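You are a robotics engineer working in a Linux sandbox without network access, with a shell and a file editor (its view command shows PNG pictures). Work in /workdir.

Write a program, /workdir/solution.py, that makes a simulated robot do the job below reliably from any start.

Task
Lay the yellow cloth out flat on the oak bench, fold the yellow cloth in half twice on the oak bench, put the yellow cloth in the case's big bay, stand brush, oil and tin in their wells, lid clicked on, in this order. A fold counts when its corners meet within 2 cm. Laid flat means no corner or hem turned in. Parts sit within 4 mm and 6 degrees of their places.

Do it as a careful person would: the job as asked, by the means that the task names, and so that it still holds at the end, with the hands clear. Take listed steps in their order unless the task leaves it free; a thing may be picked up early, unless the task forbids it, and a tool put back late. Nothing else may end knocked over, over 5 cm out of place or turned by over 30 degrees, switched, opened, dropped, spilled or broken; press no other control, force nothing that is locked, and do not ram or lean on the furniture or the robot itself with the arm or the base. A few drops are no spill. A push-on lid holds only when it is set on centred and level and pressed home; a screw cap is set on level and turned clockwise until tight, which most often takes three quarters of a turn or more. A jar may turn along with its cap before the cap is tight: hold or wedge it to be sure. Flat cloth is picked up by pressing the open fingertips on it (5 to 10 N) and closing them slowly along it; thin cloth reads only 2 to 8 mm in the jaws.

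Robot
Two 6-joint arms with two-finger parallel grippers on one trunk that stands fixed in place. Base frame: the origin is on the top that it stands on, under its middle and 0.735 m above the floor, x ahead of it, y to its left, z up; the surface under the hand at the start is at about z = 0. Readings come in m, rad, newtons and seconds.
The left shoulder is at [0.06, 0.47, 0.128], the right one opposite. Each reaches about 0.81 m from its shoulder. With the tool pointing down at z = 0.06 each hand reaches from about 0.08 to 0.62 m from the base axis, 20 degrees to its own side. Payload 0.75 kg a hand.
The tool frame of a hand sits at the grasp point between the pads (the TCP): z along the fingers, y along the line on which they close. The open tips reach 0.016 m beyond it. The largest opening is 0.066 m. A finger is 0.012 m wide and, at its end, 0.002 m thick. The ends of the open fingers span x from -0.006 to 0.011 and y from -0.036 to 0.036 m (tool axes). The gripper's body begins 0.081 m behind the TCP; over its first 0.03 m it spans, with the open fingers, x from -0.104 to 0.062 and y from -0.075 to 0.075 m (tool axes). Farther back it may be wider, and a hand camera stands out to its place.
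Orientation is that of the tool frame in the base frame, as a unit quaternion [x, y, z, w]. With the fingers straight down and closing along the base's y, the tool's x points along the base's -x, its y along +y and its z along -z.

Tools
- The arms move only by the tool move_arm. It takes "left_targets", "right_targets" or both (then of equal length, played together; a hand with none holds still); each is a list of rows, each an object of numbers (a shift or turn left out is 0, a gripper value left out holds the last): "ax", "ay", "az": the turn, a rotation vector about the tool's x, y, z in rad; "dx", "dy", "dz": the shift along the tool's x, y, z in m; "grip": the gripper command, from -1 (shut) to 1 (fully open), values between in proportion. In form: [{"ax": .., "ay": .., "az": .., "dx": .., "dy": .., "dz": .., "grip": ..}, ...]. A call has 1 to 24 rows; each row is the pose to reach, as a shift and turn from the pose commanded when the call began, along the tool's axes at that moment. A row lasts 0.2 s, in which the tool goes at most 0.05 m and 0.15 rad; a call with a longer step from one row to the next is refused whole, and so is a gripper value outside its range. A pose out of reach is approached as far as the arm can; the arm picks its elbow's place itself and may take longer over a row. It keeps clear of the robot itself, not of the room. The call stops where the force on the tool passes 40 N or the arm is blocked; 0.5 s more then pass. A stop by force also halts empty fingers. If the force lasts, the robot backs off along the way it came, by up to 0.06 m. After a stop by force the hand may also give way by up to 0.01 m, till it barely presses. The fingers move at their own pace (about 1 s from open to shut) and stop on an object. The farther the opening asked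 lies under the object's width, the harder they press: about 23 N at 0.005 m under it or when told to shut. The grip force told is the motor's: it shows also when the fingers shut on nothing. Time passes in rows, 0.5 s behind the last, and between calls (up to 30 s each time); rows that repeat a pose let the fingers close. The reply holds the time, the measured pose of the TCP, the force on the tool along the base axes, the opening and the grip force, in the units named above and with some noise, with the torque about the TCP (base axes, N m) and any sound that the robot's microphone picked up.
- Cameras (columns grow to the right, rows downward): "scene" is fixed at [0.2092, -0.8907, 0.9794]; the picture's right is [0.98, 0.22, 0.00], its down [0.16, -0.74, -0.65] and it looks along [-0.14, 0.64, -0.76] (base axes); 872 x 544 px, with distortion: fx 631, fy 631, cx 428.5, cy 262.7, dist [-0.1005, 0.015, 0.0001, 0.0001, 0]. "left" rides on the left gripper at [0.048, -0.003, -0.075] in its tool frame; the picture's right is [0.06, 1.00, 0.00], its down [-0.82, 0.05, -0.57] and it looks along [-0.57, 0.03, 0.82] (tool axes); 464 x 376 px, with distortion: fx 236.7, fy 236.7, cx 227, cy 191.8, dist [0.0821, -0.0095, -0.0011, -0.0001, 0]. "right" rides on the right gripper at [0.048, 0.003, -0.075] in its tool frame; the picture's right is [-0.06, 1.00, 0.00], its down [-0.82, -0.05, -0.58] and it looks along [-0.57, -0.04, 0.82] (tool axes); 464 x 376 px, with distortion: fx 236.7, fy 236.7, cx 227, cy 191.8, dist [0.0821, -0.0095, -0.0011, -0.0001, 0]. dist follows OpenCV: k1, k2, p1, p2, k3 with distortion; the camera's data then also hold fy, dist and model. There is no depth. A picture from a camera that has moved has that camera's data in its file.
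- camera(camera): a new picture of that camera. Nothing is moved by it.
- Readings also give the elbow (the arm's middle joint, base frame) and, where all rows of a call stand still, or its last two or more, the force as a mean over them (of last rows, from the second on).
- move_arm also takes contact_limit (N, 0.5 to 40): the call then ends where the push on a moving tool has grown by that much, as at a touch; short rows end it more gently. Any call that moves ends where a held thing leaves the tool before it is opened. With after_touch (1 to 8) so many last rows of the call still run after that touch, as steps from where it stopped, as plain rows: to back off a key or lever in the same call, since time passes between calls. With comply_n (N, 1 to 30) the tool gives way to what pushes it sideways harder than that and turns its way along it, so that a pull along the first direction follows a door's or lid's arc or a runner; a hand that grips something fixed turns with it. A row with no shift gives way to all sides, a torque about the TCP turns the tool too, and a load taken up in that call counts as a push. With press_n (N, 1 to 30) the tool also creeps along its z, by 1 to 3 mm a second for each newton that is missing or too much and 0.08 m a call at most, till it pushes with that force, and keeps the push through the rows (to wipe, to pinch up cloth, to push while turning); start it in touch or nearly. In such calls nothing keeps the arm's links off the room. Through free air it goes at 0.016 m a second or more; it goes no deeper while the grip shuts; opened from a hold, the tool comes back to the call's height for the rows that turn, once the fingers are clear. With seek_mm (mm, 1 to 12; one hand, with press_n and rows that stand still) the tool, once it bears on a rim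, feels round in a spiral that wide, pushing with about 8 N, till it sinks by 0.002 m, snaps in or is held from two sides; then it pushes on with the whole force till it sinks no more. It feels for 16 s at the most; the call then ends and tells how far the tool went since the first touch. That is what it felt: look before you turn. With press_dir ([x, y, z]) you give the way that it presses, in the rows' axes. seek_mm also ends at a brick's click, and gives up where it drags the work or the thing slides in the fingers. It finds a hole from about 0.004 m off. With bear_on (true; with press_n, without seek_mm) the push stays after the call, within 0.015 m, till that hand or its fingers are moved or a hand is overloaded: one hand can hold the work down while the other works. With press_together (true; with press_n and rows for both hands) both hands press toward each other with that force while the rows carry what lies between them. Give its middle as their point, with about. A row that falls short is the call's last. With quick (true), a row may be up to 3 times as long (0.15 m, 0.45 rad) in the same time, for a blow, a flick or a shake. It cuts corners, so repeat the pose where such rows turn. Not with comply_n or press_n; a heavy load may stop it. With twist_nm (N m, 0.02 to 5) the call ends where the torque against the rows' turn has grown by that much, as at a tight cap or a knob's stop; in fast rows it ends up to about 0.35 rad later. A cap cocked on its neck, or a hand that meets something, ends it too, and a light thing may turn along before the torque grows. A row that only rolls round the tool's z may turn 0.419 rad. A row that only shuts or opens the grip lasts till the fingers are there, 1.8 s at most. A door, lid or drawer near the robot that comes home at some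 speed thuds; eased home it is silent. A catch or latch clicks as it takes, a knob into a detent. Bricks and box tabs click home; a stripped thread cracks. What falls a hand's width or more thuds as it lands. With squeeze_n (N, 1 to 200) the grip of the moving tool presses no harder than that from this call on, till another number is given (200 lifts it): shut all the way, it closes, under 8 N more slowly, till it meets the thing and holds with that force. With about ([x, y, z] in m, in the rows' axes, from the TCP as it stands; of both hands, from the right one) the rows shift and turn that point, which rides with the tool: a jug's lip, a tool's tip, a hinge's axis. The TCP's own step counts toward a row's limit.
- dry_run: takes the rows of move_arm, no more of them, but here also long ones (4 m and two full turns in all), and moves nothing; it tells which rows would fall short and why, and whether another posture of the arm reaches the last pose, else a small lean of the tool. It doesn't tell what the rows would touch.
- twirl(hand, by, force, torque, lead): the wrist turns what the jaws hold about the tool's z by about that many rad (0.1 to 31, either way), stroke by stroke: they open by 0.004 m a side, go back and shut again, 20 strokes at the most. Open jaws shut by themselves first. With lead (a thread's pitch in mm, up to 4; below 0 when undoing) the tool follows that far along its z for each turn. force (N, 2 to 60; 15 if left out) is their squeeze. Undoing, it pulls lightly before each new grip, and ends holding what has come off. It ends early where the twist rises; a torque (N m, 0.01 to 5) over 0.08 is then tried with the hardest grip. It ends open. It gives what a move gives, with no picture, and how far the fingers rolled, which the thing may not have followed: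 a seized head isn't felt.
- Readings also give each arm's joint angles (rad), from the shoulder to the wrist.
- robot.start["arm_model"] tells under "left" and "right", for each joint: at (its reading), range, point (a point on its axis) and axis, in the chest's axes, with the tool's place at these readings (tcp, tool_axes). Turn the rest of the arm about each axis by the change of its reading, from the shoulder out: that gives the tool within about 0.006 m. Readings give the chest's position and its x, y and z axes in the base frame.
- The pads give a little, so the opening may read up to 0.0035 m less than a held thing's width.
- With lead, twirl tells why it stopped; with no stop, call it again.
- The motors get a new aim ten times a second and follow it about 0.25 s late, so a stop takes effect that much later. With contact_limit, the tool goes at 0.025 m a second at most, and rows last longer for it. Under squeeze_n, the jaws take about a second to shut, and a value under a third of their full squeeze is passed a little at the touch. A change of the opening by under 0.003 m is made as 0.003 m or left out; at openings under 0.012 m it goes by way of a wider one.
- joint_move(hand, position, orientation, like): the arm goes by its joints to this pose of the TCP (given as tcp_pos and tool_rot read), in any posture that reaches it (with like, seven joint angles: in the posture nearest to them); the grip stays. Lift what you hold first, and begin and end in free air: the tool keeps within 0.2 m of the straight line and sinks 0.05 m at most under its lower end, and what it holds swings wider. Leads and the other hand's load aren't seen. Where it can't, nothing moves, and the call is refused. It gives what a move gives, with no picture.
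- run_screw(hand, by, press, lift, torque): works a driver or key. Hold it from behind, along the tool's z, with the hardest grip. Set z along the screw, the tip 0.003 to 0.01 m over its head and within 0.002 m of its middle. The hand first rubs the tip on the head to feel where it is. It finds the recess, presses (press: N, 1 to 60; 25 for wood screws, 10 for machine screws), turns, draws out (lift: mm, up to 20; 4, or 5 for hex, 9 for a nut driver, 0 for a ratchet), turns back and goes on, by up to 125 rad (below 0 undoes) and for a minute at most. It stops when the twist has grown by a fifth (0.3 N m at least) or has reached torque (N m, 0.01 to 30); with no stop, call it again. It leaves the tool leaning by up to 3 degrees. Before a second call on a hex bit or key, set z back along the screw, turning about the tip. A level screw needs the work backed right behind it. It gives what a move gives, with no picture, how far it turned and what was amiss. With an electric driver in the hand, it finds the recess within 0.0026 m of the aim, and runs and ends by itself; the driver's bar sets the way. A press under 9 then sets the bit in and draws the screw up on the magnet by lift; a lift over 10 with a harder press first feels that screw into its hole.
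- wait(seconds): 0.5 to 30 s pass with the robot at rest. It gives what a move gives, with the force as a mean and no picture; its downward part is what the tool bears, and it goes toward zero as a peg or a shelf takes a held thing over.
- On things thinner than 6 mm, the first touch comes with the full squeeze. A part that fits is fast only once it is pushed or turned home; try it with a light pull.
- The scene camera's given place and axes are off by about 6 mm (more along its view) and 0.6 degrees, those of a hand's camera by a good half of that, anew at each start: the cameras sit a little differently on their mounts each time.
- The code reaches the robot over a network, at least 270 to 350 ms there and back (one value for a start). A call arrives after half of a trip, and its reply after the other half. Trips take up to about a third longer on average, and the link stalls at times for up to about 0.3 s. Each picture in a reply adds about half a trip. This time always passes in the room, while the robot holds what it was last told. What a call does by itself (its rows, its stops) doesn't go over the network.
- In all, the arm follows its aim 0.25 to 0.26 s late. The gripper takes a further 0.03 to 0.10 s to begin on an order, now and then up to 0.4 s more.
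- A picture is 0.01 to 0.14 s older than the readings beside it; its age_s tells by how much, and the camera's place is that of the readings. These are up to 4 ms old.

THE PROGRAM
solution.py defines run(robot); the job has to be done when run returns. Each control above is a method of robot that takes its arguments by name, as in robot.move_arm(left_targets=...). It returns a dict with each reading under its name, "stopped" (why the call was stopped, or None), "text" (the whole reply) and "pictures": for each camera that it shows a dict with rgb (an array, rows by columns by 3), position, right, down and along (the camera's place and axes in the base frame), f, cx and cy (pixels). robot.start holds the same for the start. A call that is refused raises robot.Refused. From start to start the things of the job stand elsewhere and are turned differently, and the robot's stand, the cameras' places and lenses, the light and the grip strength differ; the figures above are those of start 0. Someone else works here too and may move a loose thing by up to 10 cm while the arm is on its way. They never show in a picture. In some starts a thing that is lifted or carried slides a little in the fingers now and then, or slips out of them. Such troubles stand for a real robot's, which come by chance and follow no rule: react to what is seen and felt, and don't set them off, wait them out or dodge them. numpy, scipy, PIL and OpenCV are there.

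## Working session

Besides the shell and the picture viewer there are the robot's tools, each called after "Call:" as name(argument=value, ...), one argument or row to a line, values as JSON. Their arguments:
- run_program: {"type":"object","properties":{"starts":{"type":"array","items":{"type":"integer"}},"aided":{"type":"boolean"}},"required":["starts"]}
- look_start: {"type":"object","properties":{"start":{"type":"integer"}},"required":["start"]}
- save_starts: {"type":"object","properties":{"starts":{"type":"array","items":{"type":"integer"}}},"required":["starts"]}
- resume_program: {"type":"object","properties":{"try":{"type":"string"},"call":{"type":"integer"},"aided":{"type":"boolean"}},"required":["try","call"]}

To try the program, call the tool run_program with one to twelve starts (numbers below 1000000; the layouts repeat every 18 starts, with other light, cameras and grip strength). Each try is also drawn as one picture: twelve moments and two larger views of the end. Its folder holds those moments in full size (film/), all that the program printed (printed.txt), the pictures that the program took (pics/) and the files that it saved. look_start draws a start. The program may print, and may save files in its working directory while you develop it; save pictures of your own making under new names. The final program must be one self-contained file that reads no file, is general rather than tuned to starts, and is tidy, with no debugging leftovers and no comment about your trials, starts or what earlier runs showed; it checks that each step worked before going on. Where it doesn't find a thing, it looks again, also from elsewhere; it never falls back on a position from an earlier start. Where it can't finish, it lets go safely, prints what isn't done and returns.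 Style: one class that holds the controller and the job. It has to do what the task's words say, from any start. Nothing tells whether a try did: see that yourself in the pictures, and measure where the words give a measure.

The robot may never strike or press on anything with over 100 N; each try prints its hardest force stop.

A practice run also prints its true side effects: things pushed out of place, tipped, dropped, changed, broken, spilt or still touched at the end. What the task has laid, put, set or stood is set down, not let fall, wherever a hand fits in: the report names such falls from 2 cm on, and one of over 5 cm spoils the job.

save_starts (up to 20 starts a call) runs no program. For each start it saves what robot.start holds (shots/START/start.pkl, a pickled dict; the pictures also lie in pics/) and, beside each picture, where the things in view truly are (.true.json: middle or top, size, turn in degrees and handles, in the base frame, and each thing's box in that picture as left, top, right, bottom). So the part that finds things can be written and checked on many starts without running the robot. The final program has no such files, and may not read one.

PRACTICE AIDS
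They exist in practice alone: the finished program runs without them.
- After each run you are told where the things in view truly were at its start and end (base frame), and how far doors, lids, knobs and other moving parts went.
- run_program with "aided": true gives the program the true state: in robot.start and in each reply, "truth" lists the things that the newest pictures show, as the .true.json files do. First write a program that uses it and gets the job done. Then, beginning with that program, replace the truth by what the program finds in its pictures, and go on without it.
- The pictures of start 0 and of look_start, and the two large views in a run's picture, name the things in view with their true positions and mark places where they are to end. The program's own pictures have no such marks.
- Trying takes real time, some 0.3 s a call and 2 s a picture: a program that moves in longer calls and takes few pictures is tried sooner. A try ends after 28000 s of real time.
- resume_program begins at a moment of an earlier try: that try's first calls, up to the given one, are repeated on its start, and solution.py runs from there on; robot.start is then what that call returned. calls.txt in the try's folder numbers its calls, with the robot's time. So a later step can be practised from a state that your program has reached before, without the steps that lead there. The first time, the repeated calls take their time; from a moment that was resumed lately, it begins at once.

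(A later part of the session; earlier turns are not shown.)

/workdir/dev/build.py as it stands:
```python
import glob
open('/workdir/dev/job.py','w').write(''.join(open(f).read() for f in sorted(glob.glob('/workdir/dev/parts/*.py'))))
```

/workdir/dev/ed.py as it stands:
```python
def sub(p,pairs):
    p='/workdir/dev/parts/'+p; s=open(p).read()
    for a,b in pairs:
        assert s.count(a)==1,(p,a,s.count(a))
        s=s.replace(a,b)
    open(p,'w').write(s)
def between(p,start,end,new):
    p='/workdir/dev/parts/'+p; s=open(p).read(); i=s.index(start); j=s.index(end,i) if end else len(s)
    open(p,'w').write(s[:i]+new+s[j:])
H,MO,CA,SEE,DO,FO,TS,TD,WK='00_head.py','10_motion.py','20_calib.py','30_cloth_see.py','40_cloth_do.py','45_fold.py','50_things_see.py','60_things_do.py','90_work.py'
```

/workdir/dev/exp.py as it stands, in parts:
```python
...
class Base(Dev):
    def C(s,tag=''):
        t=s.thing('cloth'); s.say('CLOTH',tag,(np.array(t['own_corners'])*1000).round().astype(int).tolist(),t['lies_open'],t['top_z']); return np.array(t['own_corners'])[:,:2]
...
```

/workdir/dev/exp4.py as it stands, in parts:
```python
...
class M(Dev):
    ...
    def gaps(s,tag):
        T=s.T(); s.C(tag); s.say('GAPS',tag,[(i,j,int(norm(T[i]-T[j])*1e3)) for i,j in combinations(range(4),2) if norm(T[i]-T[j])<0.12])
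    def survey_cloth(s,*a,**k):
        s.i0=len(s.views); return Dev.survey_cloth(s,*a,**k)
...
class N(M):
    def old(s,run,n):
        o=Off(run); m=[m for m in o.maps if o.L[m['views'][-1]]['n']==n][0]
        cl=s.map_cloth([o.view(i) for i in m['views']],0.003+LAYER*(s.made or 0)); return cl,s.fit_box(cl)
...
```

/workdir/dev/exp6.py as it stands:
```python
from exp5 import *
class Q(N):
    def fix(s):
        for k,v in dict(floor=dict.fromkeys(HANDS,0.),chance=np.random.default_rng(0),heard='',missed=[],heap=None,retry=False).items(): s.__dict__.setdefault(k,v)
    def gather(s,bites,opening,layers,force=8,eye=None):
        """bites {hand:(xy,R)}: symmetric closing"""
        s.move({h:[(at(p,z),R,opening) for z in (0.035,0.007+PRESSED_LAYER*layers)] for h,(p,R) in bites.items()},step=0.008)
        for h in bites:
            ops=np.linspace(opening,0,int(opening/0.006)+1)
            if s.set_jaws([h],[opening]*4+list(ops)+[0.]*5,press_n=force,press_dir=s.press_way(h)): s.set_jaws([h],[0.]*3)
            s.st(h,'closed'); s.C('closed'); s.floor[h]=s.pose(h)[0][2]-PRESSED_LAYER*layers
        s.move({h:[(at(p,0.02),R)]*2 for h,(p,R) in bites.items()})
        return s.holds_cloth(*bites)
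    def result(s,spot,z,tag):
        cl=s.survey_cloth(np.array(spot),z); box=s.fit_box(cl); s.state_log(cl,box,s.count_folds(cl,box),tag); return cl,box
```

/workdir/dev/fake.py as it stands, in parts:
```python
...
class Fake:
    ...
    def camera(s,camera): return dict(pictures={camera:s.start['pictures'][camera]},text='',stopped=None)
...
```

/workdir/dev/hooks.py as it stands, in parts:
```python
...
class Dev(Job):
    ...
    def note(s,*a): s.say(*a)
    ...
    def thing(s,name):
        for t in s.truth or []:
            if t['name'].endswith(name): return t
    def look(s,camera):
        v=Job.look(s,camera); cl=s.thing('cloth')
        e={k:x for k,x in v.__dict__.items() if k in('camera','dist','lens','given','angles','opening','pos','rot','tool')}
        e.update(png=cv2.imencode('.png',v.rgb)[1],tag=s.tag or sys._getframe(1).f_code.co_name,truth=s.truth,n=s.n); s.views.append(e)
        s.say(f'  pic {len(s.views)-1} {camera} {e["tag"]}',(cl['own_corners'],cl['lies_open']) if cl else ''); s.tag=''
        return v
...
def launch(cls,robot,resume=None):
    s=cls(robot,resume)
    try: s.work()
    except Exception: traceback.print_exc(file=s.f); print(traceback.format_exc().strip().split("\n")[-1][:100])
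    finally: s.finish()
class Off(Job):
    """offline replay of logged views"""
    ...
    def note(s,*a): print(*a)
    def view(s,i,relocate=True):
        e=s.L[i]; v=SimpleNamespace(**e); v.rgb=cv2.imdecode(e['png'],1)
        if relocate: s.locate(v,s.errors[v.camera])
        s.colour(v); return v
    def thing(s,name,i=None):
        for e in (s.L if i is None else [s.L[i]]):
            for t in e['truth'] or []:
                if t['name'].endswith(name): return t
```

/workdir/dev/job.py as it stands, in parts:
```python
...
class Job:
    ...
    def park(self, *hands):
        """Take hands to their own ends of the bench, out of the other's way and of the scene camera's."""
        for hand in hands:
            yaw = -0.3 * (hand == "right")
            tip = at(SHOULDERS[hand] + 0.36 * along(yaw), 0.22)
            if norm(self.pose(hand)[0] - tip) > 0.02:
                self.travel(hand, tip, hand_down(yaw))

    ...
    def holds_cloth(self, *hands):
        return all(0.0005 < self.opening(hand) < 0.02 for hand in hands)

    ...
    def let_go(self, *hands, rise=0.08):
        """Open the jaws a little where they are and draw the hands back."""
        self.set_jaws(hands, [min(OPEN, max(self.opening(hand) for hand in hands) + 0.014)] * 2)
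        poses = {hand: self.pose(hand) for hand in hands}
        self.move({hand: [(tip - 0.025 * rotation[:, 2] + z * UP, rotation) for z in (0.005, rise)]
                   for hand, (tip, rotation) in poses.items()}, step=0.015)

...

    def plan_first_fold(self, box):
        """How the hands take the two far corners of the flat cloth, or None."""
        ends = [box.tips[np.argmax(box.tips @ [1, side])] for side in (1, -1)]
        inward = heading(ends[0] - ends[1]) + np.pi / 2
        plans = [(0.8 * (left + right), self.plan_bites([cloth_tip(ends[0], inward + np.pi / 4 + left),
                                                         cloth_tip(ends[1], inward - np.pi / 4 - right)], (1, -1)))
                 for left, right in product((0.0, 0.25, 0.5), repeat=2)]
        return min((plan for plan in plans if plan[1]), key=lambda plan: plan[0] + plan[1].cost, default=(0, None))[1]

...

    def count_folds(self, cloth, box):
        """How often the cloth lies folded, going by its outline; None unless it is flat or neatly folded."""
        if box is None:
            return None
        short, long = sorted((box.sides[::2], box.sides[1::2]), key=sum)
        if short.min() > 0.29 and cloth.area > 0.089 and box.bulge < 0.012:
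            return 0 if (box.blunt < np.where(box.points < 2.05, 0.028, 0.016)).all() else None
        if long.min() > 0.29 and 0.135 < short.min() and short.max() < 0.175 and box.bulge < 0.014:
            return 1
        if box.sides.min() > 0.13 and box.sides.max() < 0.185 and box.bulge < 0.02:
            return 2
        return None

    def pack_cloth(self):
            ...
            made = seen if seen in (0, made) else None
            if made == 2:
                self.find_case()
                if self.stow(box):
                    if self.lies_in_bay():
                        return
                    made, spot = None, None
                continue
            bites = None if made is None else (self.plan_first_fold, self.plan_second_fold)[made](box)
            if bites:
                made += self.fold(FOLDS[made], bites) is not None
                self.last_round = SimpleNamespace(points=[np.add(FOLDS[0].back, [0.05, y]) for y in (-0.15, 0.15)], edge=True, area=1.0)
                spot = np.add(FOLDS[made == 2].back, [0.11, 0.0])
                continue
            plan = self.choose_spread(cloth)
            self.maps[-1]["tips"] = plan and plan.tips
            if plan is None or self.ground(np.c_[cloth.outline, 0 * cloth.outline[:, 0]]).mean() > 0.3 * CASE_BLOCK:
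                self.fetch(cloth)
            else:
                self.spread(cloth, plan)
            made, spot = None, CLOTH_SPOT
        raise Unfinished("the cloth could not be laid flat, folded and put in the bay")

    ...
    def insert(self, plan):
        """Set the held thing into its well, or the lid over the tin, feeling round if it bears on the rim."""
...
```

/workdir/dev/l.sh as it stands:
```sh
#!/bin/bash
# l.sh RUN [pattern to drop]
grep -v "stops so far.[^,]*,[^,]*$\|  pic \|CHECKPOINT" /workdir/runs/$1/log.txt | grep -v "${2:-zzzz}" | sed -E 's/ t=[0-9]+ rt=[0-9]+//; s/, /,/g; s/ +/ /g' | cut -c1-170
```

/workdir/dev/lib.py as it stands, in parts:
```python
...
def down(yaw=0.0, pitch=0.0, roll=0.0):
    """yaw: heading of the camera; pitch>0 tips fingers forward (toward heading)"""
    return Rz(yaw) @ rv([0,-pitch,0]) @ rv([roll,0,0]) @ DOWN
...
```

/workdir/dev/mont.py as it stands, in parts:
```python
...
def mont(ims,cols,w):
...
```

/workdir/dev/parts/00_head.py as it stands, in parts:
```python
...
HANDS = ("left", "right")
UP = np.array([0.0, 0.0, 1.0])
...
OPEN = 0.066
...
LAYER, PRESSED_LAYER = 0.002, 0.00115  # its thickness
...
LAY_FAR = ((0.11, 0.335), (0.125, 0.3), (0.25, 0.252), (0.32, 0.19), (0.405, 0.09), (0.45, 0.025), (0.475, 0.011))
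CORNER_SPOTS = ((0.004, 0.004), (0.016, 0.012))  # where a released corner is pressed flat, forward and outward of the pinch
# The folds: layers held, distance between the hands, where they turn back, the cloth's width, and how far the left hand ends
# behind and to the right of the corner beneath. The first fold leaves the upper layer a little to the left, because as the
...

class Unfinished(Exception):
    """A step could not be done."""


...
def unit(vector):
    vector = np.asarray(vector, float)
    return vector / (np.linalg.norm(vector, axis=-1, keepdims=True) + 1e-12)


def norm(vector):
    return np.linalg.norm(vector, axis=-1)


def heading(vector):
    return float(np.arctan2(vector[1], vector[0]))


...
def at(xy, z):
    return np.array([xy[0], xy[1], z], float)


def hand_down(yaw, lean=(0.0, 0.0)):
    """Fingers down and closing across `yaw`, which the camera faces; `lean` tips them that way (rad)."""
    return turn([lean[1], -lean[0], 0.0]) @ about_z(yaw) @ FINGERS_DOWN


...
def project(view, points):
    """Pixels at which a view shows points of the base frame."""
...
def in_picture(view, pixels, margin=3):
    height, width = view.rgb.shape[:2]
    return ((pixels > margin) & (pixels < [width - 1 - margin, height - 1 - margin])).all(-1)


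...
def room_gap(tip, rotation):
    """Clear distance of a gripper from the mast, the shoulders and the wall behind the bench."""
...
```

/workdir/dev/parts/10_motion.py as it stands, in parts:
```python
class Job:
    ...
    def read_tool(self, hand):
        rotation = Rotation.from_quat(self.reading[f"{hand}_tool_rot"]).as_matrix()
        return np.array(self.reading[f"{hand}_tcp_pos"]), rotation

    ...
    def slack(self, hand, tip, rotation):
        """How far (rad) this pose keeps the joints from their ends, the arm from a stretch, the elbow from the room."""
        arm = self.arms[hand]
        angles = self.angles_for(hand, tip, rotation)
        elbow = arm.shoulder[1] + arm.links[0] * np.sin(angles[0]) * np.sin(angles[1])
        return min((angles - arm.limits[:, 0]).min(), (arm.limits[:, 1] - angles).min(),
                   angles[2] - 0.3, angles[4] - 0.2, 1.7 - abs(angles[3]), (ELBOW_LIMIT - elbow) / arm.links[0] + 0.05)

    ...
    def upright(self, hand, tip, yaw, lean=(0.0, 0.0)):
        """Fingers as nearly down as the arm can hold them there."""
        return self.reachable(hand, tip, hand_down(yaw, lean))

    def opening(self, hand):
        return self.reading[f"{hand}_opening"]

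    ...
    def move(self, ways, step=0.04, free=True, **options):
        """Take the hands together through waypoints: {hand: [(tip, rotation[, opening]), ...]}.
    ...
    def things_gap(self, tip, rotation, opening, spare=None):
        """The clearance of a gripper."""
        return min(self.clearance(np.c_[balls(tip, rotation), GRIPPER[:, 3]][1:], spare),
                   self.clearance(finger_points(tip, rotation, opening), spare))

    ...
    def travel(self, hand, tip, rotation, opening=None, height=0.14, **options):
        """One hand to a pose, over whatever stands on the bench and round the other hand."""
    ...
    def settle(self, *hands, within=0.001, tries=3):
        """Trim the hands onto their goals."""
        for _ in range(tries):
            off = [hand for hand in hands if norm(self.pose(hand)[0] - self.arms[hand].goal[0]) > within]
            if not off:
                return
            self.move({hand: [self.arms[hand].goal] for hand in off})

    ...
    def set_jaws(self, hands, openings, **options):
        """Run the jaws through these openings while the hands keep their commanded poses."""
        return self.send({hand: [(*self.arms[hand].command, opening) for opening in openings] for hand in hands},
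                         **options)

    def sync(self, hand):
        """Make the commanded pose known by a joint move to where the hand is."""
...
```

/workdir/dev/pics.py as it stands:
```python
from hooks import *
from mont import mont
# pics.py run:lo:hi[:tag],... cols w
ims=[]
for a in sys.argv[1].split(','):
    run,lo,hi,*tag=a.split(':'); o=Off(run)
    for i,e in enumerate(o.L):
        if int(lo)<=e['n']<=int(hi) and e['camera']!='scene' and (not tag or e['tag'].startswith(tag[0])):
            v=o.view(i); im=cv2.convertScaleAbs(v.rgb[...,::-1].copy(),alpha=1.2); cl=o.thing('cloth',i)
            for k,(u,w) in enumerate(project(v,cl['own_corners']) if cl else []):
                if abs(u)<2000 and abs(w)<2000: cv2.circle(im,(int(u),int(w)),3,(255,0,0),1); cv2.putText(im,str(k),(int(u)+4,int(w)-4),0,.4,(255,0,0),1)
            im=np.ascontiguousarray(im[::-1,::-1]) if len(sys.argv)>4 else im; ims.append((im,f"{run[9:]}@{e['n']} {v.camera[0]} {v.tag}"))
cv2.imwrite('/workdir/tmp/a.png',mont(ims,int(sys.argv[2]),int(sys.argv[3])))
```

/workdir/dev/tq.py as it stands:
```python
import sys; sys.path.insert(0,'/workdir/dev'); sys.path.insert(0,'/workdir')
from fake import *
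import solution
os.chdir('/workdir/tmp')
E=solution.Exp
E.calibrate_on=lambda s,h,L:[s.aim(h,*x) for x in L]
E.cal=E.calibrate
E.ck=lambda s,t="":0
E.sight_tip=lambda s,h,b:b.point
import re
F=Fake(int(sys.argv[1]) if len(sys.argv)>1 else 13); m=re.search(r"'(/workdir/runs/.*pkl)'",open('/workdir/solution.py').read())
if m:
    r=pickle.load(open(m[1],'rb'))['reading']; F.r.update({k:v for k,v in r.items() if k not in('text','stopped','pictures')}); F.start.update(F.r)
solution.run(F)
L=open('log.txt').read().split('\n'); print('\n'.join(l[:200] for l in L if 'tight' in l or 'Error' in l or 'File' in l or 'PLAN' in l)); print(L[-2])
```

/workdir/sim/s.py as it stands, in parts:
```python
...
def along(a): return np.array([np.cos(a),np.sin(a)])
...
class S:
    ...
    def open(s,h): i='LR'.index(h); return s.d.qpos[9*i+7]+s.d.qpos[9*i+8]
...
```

View /workdir/tmp/a.png

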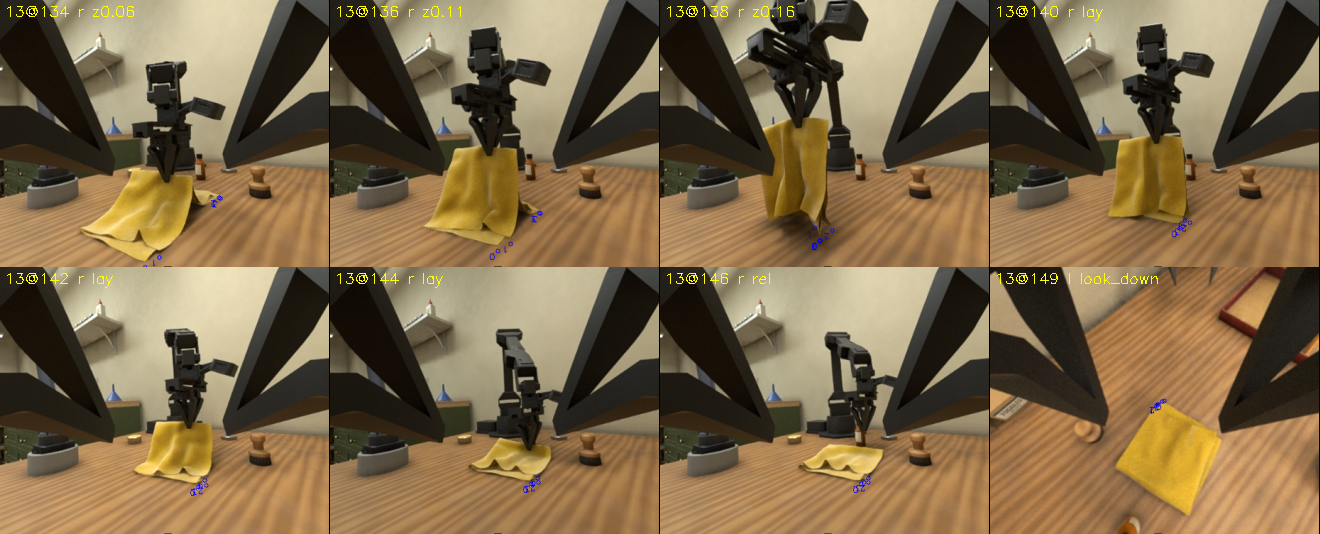

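```bash
cd /workdir/dev
cp -r parts parts_052; python3 - <<'EOF'
from ed import *
between(H,"# The folds: layers held","\n\nclass Unfinished",'''# The folds: the hands and where they pinch along the middle line, the layers beneath them and the force that takes them all,
# and where and which way the ridge is laid down.
FOLDS = (SimpleNamespace(pinches={"left": -0.13, "right": 0.13}, layers=1, press=12, start=(0.42, 0.045), way=np.pi),
         SimpleNamespace(pinches={"left": 0.025}, layers=2, press=20, start=(0.275, 0.165), way=-np.pi / 2))
# How far a hand has gone and how high it is as it lays a ridge down; it sinks slowly at first, so that the hems trail.
DRAPE = ((0.0, 0.165), (0.02, 0.15), (0.08, 0.13), (0.13, 0.11), (0.17, 0.08), (0.2, 0.045), (0.22, 0.014))
''')
between(FO,"    def plan_first_fold","    def count_folds",'''    def plan_fold(self, fold, box):
        """Where the hands pinch the middle line that halves the cloth {hand: (point, yaw)}, or None."""
        sides = np.roll(box.corners, -1, 0) - box.corners
        ways = [sides[0] - sides[2], sides[1] - sides[3], sides[2] - sides[0], sides[3] - sides[1]]
        k = int(np.argmax([way @ along(fold.way) for way in ways]))
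        if norm(ways[k]) < 0.5:
            return None
        line = unit(ways[(k + 1) % 4])
        pinches = {hand: (box.corners.mean(0) + offset * line, heading(line if hand == "left" else -line))
                   for hand, offset in fold.pinches.items()}
        poses = {hand: (at(point, 0.0), hand_down(yaw)) for hand, (point, yaw) in pinches.items()}
        fits = all(self.slack(hand, *pose) > 0.05 and room_gap(*pose) > 0.01 and self.things_gap(*pose, OPEN) > 0.005
                   for hand, pose in poses.items())
        self.note("PLAN", pinches, fits)
        return pinches if fits else None

    def gather(self, pinches, fold):
        """Press the open fingertips on the cloth and close them, so that a ridge rises between them; says whether they hold it.

        The hands give way as they press, which brings both fingertips to bear alike.
        """
        hands = list(pinches)
        for hand, (point, yaw) in pinches.items():
            self.travel(hand, at(point, 0.04), hand_down(yaw), RIDGE_OPENING, height=0.09)
        self.settle(*hands, within=0.002)
        self.move({hand: [(at(point, 0.007 + PRESSED_LAYER * fold.layers), hand_down(yaw))]
                   for hand, (point, yaw) in pinches.items()}, step=0.008)
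        pressing = dict(press_n=fold.press, comply_n=1)
        self.set_jaws(hands, [RIDGE_OPENING] * 20, bear_on=True, **pressing)
        self.roll_log(hands, 'level')
        for _ in range(3):
            widest = max(self.opening(hand) for hand in hands)
            stopped = self.set_jaws(hands, [*np.arange(widest, 0, -0.004)] + [0.0] * 5, **pressing)
            self.roll_log(hands, 'closed')
            if not stopped:
                break
        for hand in hands:
            self.arms[hand].command = self.read_tool(hand)
        self.move({hand: [(self.pose(hand)[0] + 0.035 * UP, self.pose(hand)[1])] for hand in hands}, step=0.01, free=False)
        for hand in hands:
            self.sync(hand)
        self.roll_log(hands, 'raised')
        return self.holds_cloth(*hands)

    def fold(self, fold, pinches):
        """Lift the cloth by its middle line, so that the halves hang together, and lay them down; says whether it was held."""
        hands = list(pinches)
        self.park(*(hand for hand in HANDS if hand not in hands))
        if not self.gather(pinches, fold):
            self.move({hand: [(at(self.pose(hand)[0], 0.012), self.pose(hand)[1])] for hand in hands}, step=0.01)
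            self.let_go(*hands)
            return False
        forward, line = along(fold.way), along(fold.way + np.pi / 2)
        middle = np.mean(list(fold.pinches.values()))

        def carry(stops, opening=None, **options):
            ways = {}
            for hand, offset in fold.pinches.items():
                tips = [at(fold.start + gone * forward + (offset - middle) * line, z) for gone, z in stops]
                ways[hand] = [(tip, self.upright(hand, tip, heading(line if hand == "left" else -line)), opening) for tip in tips]
            self.move(ways, **options)

        self.move({hand: [(at(self.pose(hand)[0], DRAPE[0][1]), self.pose(hand)[1])] for hand in hands}, step=0.015)
        self.gaps('up')
        carry(DRAPE[:1] * 2, step=0.015)
        self.settle(*hands, within=0.003)
        self.gaps('hang'); self.pic('scene', 'hang')
        carry(DRAPE[1:], step=0.012)
        self.gaps('down'); self.roll_log(hands, 'down')
        held = self.holds_cloth(*hands)
        end, low = DRAPE[-1]
        carry([(end, low)] * 2 + [(end + 0.015, low + 0.004), (end + 0.035, low + 0.011), (end + 0.04, 0.06)], 0.016, step=0.008)
        self.gaps('folded')
        return held

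''')
between(FO,"            bites = None if made is None else","            plan = self.choose_spread",'''            pinches = None if made is None else self.plan_fold(FOLDS[made], box)
            if pinches:
                fold = FOLDS[made]
                made += self.fold(fold, pinches)
                self.last_round = SimpleNamespace(points=[], edge=False, area=0.0)
                spot = fold.start + 0.17 * along(fold.way)
                continue
''')
sub(H,[("CORNER_SPOTS =","RIDGE_OPENING = 0.064\nCORNER_SPOTS =")])
s=open('exp4.py').read()
s=s.replace("    def survey_cloth(s","""    def roll_log(s,hands,tag):
        for h in hands:
            t,r=s.pose(h); s.say('ROLL',tag,h,(t*1e3).round(1),'rise %.0f'%(r[2,1]*1e3),'Fz',s.reading[h+'_force'][2],'T %.2f'%(np.array(s.reading[h+'_wrist_torque'])@r[:,0]),s.opening(h))
        s.C(tag)
    def survey_cloth(s""",1)
open('exp4.py','w').write(s)
EOF
python3 build.py; cat > ../solution.py <<'EOF'
import sys; sys.path.insert(0,'/workdir/dev')
from exp6 import *
class Exp(Q):
    def work(s):
        s.fix(); s.made=0; cl,box=s.old('040_start13',87); s.C('start')
        for k,f in enumerate(FOLDS):
            p=s.plan_fold(f,box)
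            if not p or not s.fold(f,p): return
            cl,box=s.result(f.start+0.17*along(f.way),.004+.002*k,k+1)
def run(robot): launch(Exp,robot,'/workdir/runs/040_start13/ck_87.pkl')
EOF
python3 tq.py 13; grep -n "ROLL" ../tmp/log.txt | cut -c1-120
```

```text
TypeError: Q.gather() missing 1 required positional argument: 'layers'
[87 t=189 rt=1] PLAN {'left': (array([0.334 , 0.1832]), -1.5375244441802596), 'right': (array([ 0.3427, -0.0767]), 1.6040682094095338)} True
  File "/workdir/dev/hooks.py", line 62, in launch
  File "/workdir/solution.py", line 8, in work
  File "/workdir/dev/job.py", line 1369, in fold
TypeError: Q.gather() missing 1 required positional argument: 'layers'
[87 t=189 rt=1] END
```

```bash
cd /workdir/dev; python3 - <<'EOF'
s=open('exp6.py').read(); i=s.index('    def gather'); j=s.index('    def result'); open('exp6.py','w').write(s[:i]+s[j:])
EOF
python3 tq.py 13; grep -n "ROLL" ../tmp/log.txt | cut -c1-120
```

```text
[87 t=189 rt=1] PLAN {'left': (array([0.334 , 0.1832]), -1.5375244441802596), 'right': (array([ 0.3427, -0.0767]), 1.6040682094095338)} True
[119 t=242 rt=5] END
3:[94 t=206 rt=1] ROLL level left [334.1 183.2   8.2] rise 0 Fz 3.0 T 0.24 0.064
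4:[94 t=206 rt=1] ROLL level right [341.  -79.6  -4.1] rise 11 Fz 6.9 T 0.21 0.064
6:[95 t=211 rt=1] ROLL closed left [334.1 183.2   8.2] rise 0 Fz 3.0 T 0.24 0.002
7:[95 t=211 rt=1] ROLL closed right [341.  -79.6  -4.1] rise 11 Fz 6.9 T 0.21 0.002
9:[98 t=212 rt=1] ROLL raised left [338.2 178.2  59.9] rise 29 Fz 3.0 T 0.24 0.002
10:[98 t=212 rt=1] ROLL raised right [345.1 -74.3  53. ] rise -17 Fz 6.9 T 0.20 0.002
19:[104 t=225 rt=1] ROLL down left [198.4 173.9   9.1] rise 3 Fz 3.0 T 0.24 0.002
20:[104 t=225 rt=1] ROLL down right [199.  -83.4   8.8] rise -4 Fz 6.9 T 0.20 0.002
```

Call:
resume_program(
  try="040_start13",
  call=87,
  aided=true,
)

```text
start 13: the program ran to its end; ended at 324 s after 44 calls; force stops 0; side effects: none; picture: runs/058_start13/film.png
truly, at the start (base frame, m): yellow cloth middle [0.238, 0.033, 0.016], its own corners [[0.206, 0.069, 0.001], [0.161, -0.026, 0.001], [0.299, -0.038, 0.001], [0.265, 0.174, 0.002]], 30% lying open; oak bench top [0.225, 0.035, 0.0], turned -90.0 degrees; small wax tin middle [-0.005, 0.255, 0.013], turned 74.0 degrees; small oil bottle middle [0.24, 0.317, 0.04], turned -78.0 degrees; round polish brush middle [0.412, 0.261, 0.032], turned -137.0 degrees; small wax tin lid middle [0.277, 0.457, 0.006], turned 69.0 degrees; small carton of corners middle [0.59, -0.481, 0.025], turned -86.0 degrees; small carton of zip pulls middle [0.59, -0.403, 0.029], turned -90.0 degrees; small carton of sliders middle [0.59, -0.325, 0.033], turned -93.0 degrees; care case middle [0.24, -0.29, 0.016], turned -90.0 degrees; small carton of toggles middle [0.59, 0.331, 0.025], turned -85.0 degrees; small carton of clasps middle [0.59, 0.409, 0.029], turned -93.0 degrees
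truly, at the end (base frame, m): yellow cloth middle [0.268, -0.004, 0.011], its own corners [[0.325, 0.066, 0.001], [0.305, 0.012, 0.001], [0.36, 0.043, 0.004], [0.331, 0.064, 0.001]], 24% lying open; oak bench top [0.225, 0.035, 0.0], turned -90.0 degrees; case's big bay top [0.287, -0.29, 0.005], turned -90.0 degrees; small wax tin middle [-0.005, 0.255, 0.013], turned 74.0 degrees; round polish brush middle [0.412, 0.261, 0.032], turned -137.0 degrees; small wax tin lid middle [0.277, 0.457, 0.006], turned 69.0 degrees; small carton of corners middle [0.59, -0.481, 0.025], turned -86.0 degrees; small carton of zip pulls middle [0.59, -0.403, 0.029], turned -90.0 degrees; small carton of sliders middle [0.59, -0.325, 0.033], turned -93.0 degrees; care case middle [0.24, -0.29, 0.016], turned -90.0 degrees
```

```bash
cd /workdir/dev; ./l.sh 058_start13 GAPS; python3 pics.py 058_start13:0:999 4 400
```

```text
[87] CLOTH start [[193,-110,1],[503,-99,9],[493,204,5],[182,202,5]] 0.98 0.009
[87] PLAN {'left': (array([0.334 ,0.1832]),-1.5375244441802596),'right': (array([ 0.3427,-0.0767]),1.6040682094095338)} True
[92] ROLL level left [334.5 181.9 3.3] rise -2 Fz 16.9 T -0.20 0.0616
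[92] ROLL level right [345.6 -75.3 5.4] rise 6 Fz 13.1 T 0.29 0.0616
[92] CLOTH level [[197,-112,1],[502,-99,9],[492,204,4],[184,202,5]] 0.97 0.009
[93] ROLL closed left [335.4 180.8 3.6] rise 3 Fz 14.8 T 0.21 0.002
[93] ROLL closed right [348. -75.7 5.1] rise 0 Fz 14.6 T -0.01 0.0027
[93] CLOTH closed [[231,-115,1],[475,-100,8],[457,210,4],[215,199,5]] 0.8 0.028
[96] ROLL raised left [332.1 182.4 30.2] rise -10 Fz 2.4 T 0.01 0.002
[96] ROLL raised right [346.2 -78.9 26. ] rise 16 Fz 3.3 T -0.12 0.0027
[96] CLOTH raised [[230,-113,1],[475,-94,9],[451,213,4],[214,200,5]] 0.78 0.054
[97] CLOTH up [[313,-109,48],[391,-79,29],[347,208,41],[271,194,52]] 0.21 0.185
[101] CLOTH hang [[388,-116,55],[455,-88,36],[430,200,47],[363,189,58]] 0.19 0.192
[104] CLOTH down [[289,-118,1],[336,-102,9],[323,206,4],[305,197,1]] 0.48 0.041
[104] ROLL down left [201.8 174.3 17.2] rise 1 Fz 3.6 T 0.08 0.002
[104] ROLL down right [201. -83.4 17.2] rise -0 Fz 3.2 T -0.00 0.0027
[104] CLOTH down [[289,-118,1],[336,-102,9],[323,206,4],[305,197,1]] 0.48 0.041
[105] CLOTH folded [[286,-118,1],[319,-106,7],[324,201,4],[305,196,1]] 0.51 0.019
[114] CLOTH survey [[286,-118,1],[319,-106,7],[324,201,4],[305,196,1]] 0.51 0.019
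[114] STATE seen 1 made 1 area 0.0489 open 0.51 ([162,329,150,305],12,[1,18,7,4],[2.2,2.1,1.9,1.7])
[114] PLAN {'left': (array([0.2716,0.0483]),-0.023281412476043106)} True
[118] ROLL level left [273.2 44.8 3.8] rise -1 Fz 22.2 T 0.51 0.0617
[118] CLOTH level [[286,-119,1],[319,-108,7],[329,195,4],[310,191,1]] 0.5 0.019
[119] ! ['stopped in row 5 (left hand): the held thing left the tool; the commanded pose is now the measured one']
[119] ROLL closed left [273.1 44.4 3.9] rise -3 Fz 5.1 T -0.21 0.0444
[119] CLOTH closed [[292,-112,1],[324,-100,7],[334,183,4],[315,180,1]] 0.48 0.022
[120] ROLL closed left [276.9 34.1 3.9] rise -36 Fz 23.4 T -0.03 0.0027
[120] CLOTH closed [[296,-112,1],[331,-92,8],[349,156,5],[327,156,1]] 0.46 0.032
[122] ROLL raised left [273.4 41.2 14.2] rise 11 Fz 2.8 T -0.08 0.0027
[122] CLOTH raised [[299,-102,1],[333,-80,8],[348,161,5],[327,161,1]] 0.46 0.035
[123] CLOTH up [[299,55,17],[308,16,34],[335,52,25],[307,46,21]] 0.11 0.175
[124] CLOTH hang [[299,170,22],[309,133,41],[338,173,31],[307,162,26]] 0.11 0.181
[127] CLOTH down [[324,71,1],[304,17,1],[354,66,3],[329,70,1]] 0.22 0.036
[127] ROLL down left [275.2 -54.2 15.6] rise -3 Fz -0.6 T 0.21 0.0027
[127] CLOTH down [[324,71,1],[304,17,1],[354,66,3],[329,70,1]] 0.22 0.036
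[128] CLOTH folded [[325,66,1],[305,12,1],[360,43,4],[331,64,1]] 0.24 0.036
[131] CLOTH survey [[325,66,1],[305,12,1],[360,43,4],[331,64,1]] 0.24 0.036
[131] STATE seen 2 made 2 area 0.0226 open 0.24 ([134,172,163,155],14,[20,6,16,10],[2.9,1.8,1.9,1.8])
[131] END
```

```bash
cd /workdir/dev; cat > sc.py <<'EOF'
from hooks import *
from mont import mont
# sc.py run:lo:hi[:tagprefix],... cols w [span] : crops round the cloth from any camera
ims=[]; span=float(sys.argv[4]) if len(sys.argv)>4 else .42
for a in sys.argv[1].split(','):
    run,lo,hi,*tag=a.split(':'); o=Off(run)
    for i,e in enumerate(o.L):
        if int(lo)<=e['n']<=int(hi) and (not tag or any(e['tag'].startswith(t) for t in tag[0].split('+'))):
            v=o.view(i); cl=o.thing('cloth',i); c=np.array(cl['centre']); c[2]=cl['top_z']/2; u=project(v,c)
            if not in_picture(v,u): continue
            n=int(min(376,span*v.lens[0,0]/norm(c-v.pos))); k=400/n
            im=cv2.resize(cv2.getRectSubPix(v.rgb[...,::-1].copy(),(n,n),tuple(map(float,u))),(400,400),interpolation=cv2.INTER_CUBIC); im=cv2.convertScaleAbs(im,alpha=1.15)
            for j,q in enumerate((project(v,cl['own_corners'])-u)*k+200):
                if np.abs(q).max()<2000: q=q.astype(int).tolist(); cv2.circle(im,q,2,(255,0,0),1); cv2.putText(im,str(j),(q[0]+4,q[1]-4),0,.45,(255,0,0),1)
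            ims.append((im,f"{run[9:]}@{e['n']} {v.camera[0]} {v.tag}"))
cv2.imwrite('/workdir/tmp/a.png',mont(ims,int(sys.argv[2]),int(sys.argv[3])))
EOF
python3 sc.py 058_start13:0:999 4 400
```

```text
(no output)
```

View /workdir/tmp/a.png

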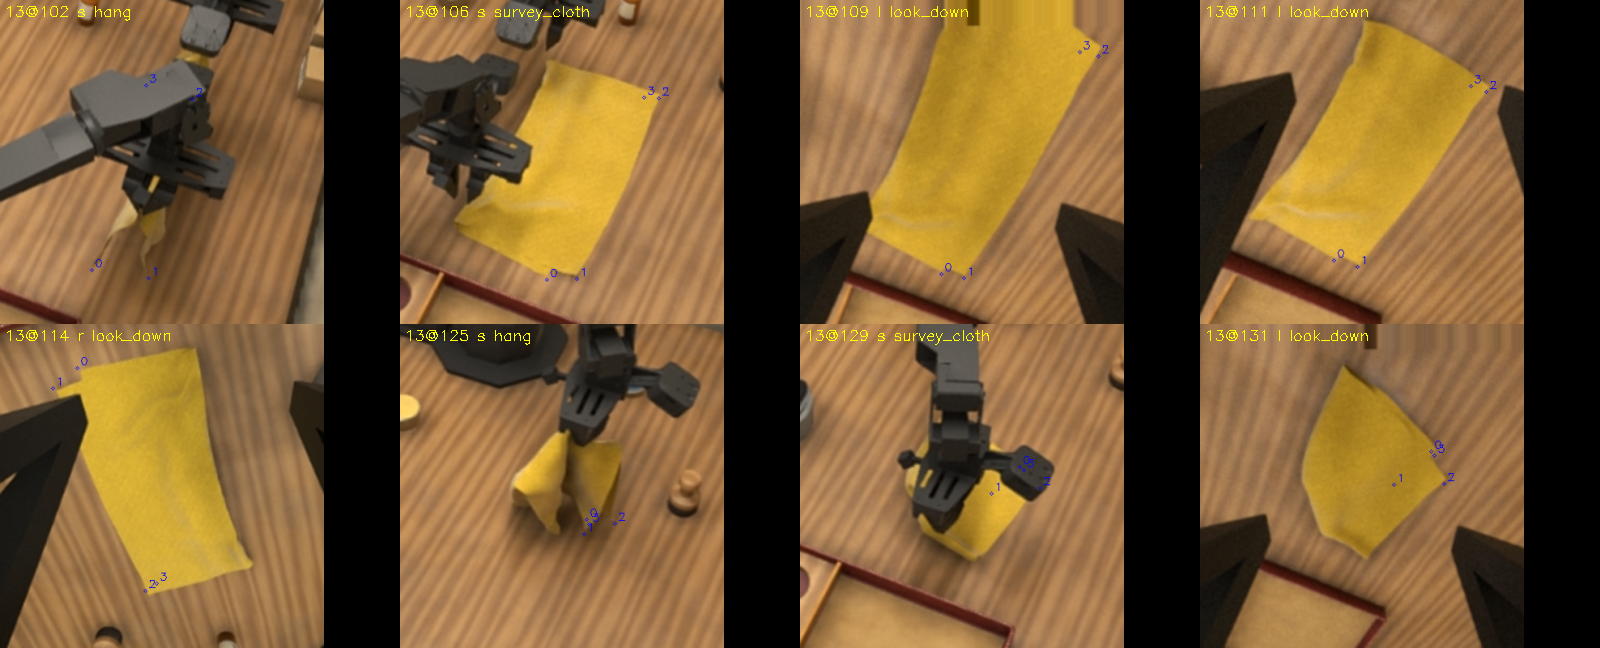

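```bash
cd /workdir/dev; python3 - <<'EOF'
from ed import *
between(H,"# The folds: the hands and","\n\nclass Unfinished",'''# The folds: the hands and where they pinch along the middle line, the layers beneath them and the force that takes them all,
# how long the halves hang from the fingertips, and from where and which way they are laid down.
FOLDS = (SimpleNamespace(pinches={"left": -0.13, "right": 0.13}, layers=1, press=12, hang=0.115, start=(0.49, 0.045), way=np.pi),
         SimpleNamespace(pinches={"left": 0.025}, layers=2, press=20, hang=0.135, start=(0.28, 0.235), way=-np.pi / 2))
# How far a hand has gone as it lays the halves down, its height as a share of their length, and how it leans ahead.
DRAPE = ((0.0, 1.1, 0.4), (0.14, 0.74, 0.3), (0.21, 0.52, 0.2), (0.26, 0.28, 0.1), (0.285, 0.11, 0.0))
''')
between(FO,"        def carry(stops","        self.gaps('folded')",'''        def carry(stops, opening=None, **options):
            ways = {hand: [] for hand in hands}
            for (hand, offset), (gone, z, lean) in product(fold.pinches.items(), stops):
                tip = at(fold.start + gone * forward + (offset - middle) * line, z)
                ways[hand].append((tip, self.upright(hand, tip, heading(line if hand == "left" else -line), lean * forward), opening))
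            self.move(ways, **options)

        stops = [(gone, share * fold.hang, lean) for gone, share, lean in DRAPE]
        self.move({hand: [(at(self.pose(hand)[0], 0.17), self.pose(hand)[1])] for hand in hands}, step=0.015)
        self.gaps('up')
        carry([(0.0, 0.17, stops[0][2])], step=0.02)
        self.settle(*hands, within=0.003)
        self.gaps('hang'); self.pic('scene', 'hang')
        for stop in stops:
            carry([stop], step=0.012); self.C('lay')
        self.roll_log(hands, 'down')
        held = self.holds_cloth(*hands)
        end, low, _ = stops[-1]
        carry([(end + ahead, z, 0.0) for ahead, z in ((0.0, low), (0.02, low), (0.02, low), (0.04, 0.02), (0.05, 0.025), (0.05, 0.06))],
              0.04, step=0.008)
''')
sub(FO,[('''        self.set_jaws(hands, [RIDGE_OPENING] * 20, bear_on=True, **pressing)
        self.roll_log(hands, 'level')
        for _ in range(3):
            widest = max(self.opening(hand) for hand in hands)
''','''        widest = RIDGE_OPENING
        for _ in range(3):
            self.set_jaws(hands, [widest] * 20, bear_on=True, **pressing)
            self.roll_log(hands, 'level')
'''),('''            if not stopped:
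                break
''','''            widest = max(self.opening(hand) for hand in hands)
            if not stopped or widest < 0.004:
                break
'''),("spot = fold.start + 0.17 * along","spot = fold.start + 0.235 * along")])
EOF
python3 build.py; sed -i 's/f.start+0.17/f.start+0.235/' ../solution.py; python3 tq.py 13
```

```text
[87 t=189 rt=1] PLAN {'left': (array([0.334 , 0.1832]), -1.5375244441802596), 'right': (array([ 0.3427, -0.0767]), 1.6040682094095338)} True
[122 t=246 rt=6] END
```

Call:
resume_program(
  try="040_start13",
  call=87,
  aided=true,
)

```text
start 13: the program ran to its end; ended at 315 s after 47 calls; force stops 0; side effects: none; picture: runs/059_start13/film.png
truly, at the start (base frame, m): yellow cloth middle [0.238, 0.033, 0.016], its own corners [[0.206, 0.069, 0.001], [0.161, -0.026, 0.001], [0.299, -0.038, 0.001], [0.265, 0.174, 0.002]], 30% lying open; oak bench top [0.225, 0.035, 0.0], turned -90.0 degrees; small wax tin middle [-0.005, 0.255, 0.013], turned 74.0 degrees; small oil bottle middle [0.24, 0.317, 0.04], turned -78.0 degrees; round polish brush middle [0.412, 0.261, 0.032], turned -137.0 degrees; small wax tin lid middle [0.277, 0.457, 0.006], turned 69.0 degrees; small carton of corners middle [0.59, -0.481, 0.025], turned -86.0 degrees; small carton of zip pulls middle [0.59, -0.403, 0.029], turned -90.0 degrees; small carton of sliders middle [0.59, -0.325, 0.033], turned -93.0 degrees; care case middle [0.24, -0.29, 0.016], turned -90.0 degrees; small carton of toggles middle [0.59, 0.331, 0.025], turned -85.0 degrees; small carton of clasps middle [0.59, 0.409, 0.029], turned -93.0 degrees
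truly, at the end (base frame, m): yellow cloth middle [0.265, -0.004, 0.009], its own corners [[0.333, 0.075, 0.001], [0.302, 0.063, 0.001], [0.359, 0.049, 0.005], [0.303, 0.077, 0.002]], 25% lying open; oak bench top [0.225, 0.035, 0.0], turned -90.0 degrees; case's big bay top [0.287, -0.29, 0.005], turned -90.0 degrees; small wax tin middle [-0.005, 0.255, 0.013], turned 74.0 degrees; round polish brush middle [0.412, 0.261, 0.032], turned -137.0 degrees; small wax tin lid middle [0.277, 0.457, 0.006], turned 69.0 degrees; small carton of corners middle [0.59, -0.481, 0.025], turned -86.0 degrees; small carton of zip pulls middle [0.59, -0.403, 0.029], turned -90.0 degrees; small carton of sliders middle [0.59, -0.325, 0.033], turned -93.0 degrees; care case middle [0.24, -0.29, 0.016], turned -90.0 degrees
```

```bash
cd /workdir/dev; ./l.sh 059_start13 "GAPS\|PLAN\|CLOTH [lrc][eal]"; python3 sc.py 059_start13:0:999 4 330
```

```text
[87] CLOTH start [[193,-110,1],[503,-99,9],[493,204,5],[182,202,5]] 0.98 0.009
[93] ROLL level left [334.7 180.2 3.5] rise -6 Fz 13.2 T -0.32 0.0616
[93] ROLL level right [345.2 -75.3 5.1] rise 3 Fz 15.6 T 0.11 0.0617
[94] ROLL closed left [335. 179.3 3.3] rise -5 Fz 15.6 T -0.03 0.0022
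[94] ROLL closed right [346.7 -75. 5.3] rise 2 Fz 15.2 T -0.03 0.0021
[97] ROLL raised left [332.6 179.9 30. ] rise -19 Fz 2.3 T 0.08 0.0021
[97] ROLL raised right [344.6 -77.6 24.5] rise 20 Fz 2.2 T -0.06 0.0021
[98] CLOTH up [[340,-108,40],[364,-83,33],[353,198,46],[291,198,50]] 0.13 0.189
[102] CLOTH hang [[483,-113,43],[521,-78,47],[508,185,43],[464,194,47]] 0.11 0.189
[108] ROLL down left [204.5 174.3 14.8] rise -3 Fz -1.0 T 0.16 0.0022
[108] ROLL down right [204.2 -84.6 14.5] rise 2 Fz -1.5 T -0.12 0.0021
[108] CLOTH down [[320,-116,1],[324,-112,11],[329,195,6],[321,200,1]] 0.44 0.037
[109] CLOTH folded [[322,-117,1],[327,-113,12],[328,192,6],[322,198,1]] 0.48 0.023
[115] CLOTH survey [[322,-117,1],[327,-113,12],[328,192,6],[322,198,1]] 0.48 0.023
[115] STATE seen 1 made 1 area 0.0467 open 0.48 ([313,142,317,157],10,[7,0,2,9],[2.0,2.0,1.9,2.3])
[118] ROLL level left [279.6 42.2 3.6] rise 0 Fz 23.6 T 0.42 0.0617
[119] ROLL closed left [280.1 41.4 3.6] rise -2 Fz 23.0 T 0.14 0.0027
[121] ROLL raised left [276.2 46.9 14.1] rise 42 Fz 2.5 T 0.03 0.0025
[122] CLOTH up [[301,37,16],[294,26,35],[322,53,43],[274,39,26]] 0.11 0.192
[124] CLOTH hang [[314,219,27],[287,209,40],[330,247,50],[286,222,31]] 0.1 0.196
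[130] ROLL down left [278.8 -52.2 14.8] rise -5 Fz -0.8 T 0.20 0.0025
[130] CLOTH down [[334,74,1],[303,63,1],[359,48,5],[304,77,2]] 0.22 0.067
[131] CLOTH folded [[333,75,1],[302,63,1],[359,49,5],[303,77,2]] 0.25 0.059
[134] CLOTH survey [[333,75,1],[302,63,1],[359,49,5],[303,77,2]] 0.25 0.059
[134] STATE seen None made 2 area 0.0231 open 0.25 ([124,168,170,159],20,[12,5,24,18],[2.1,1.9,1.9,2.8])
[134] END
```

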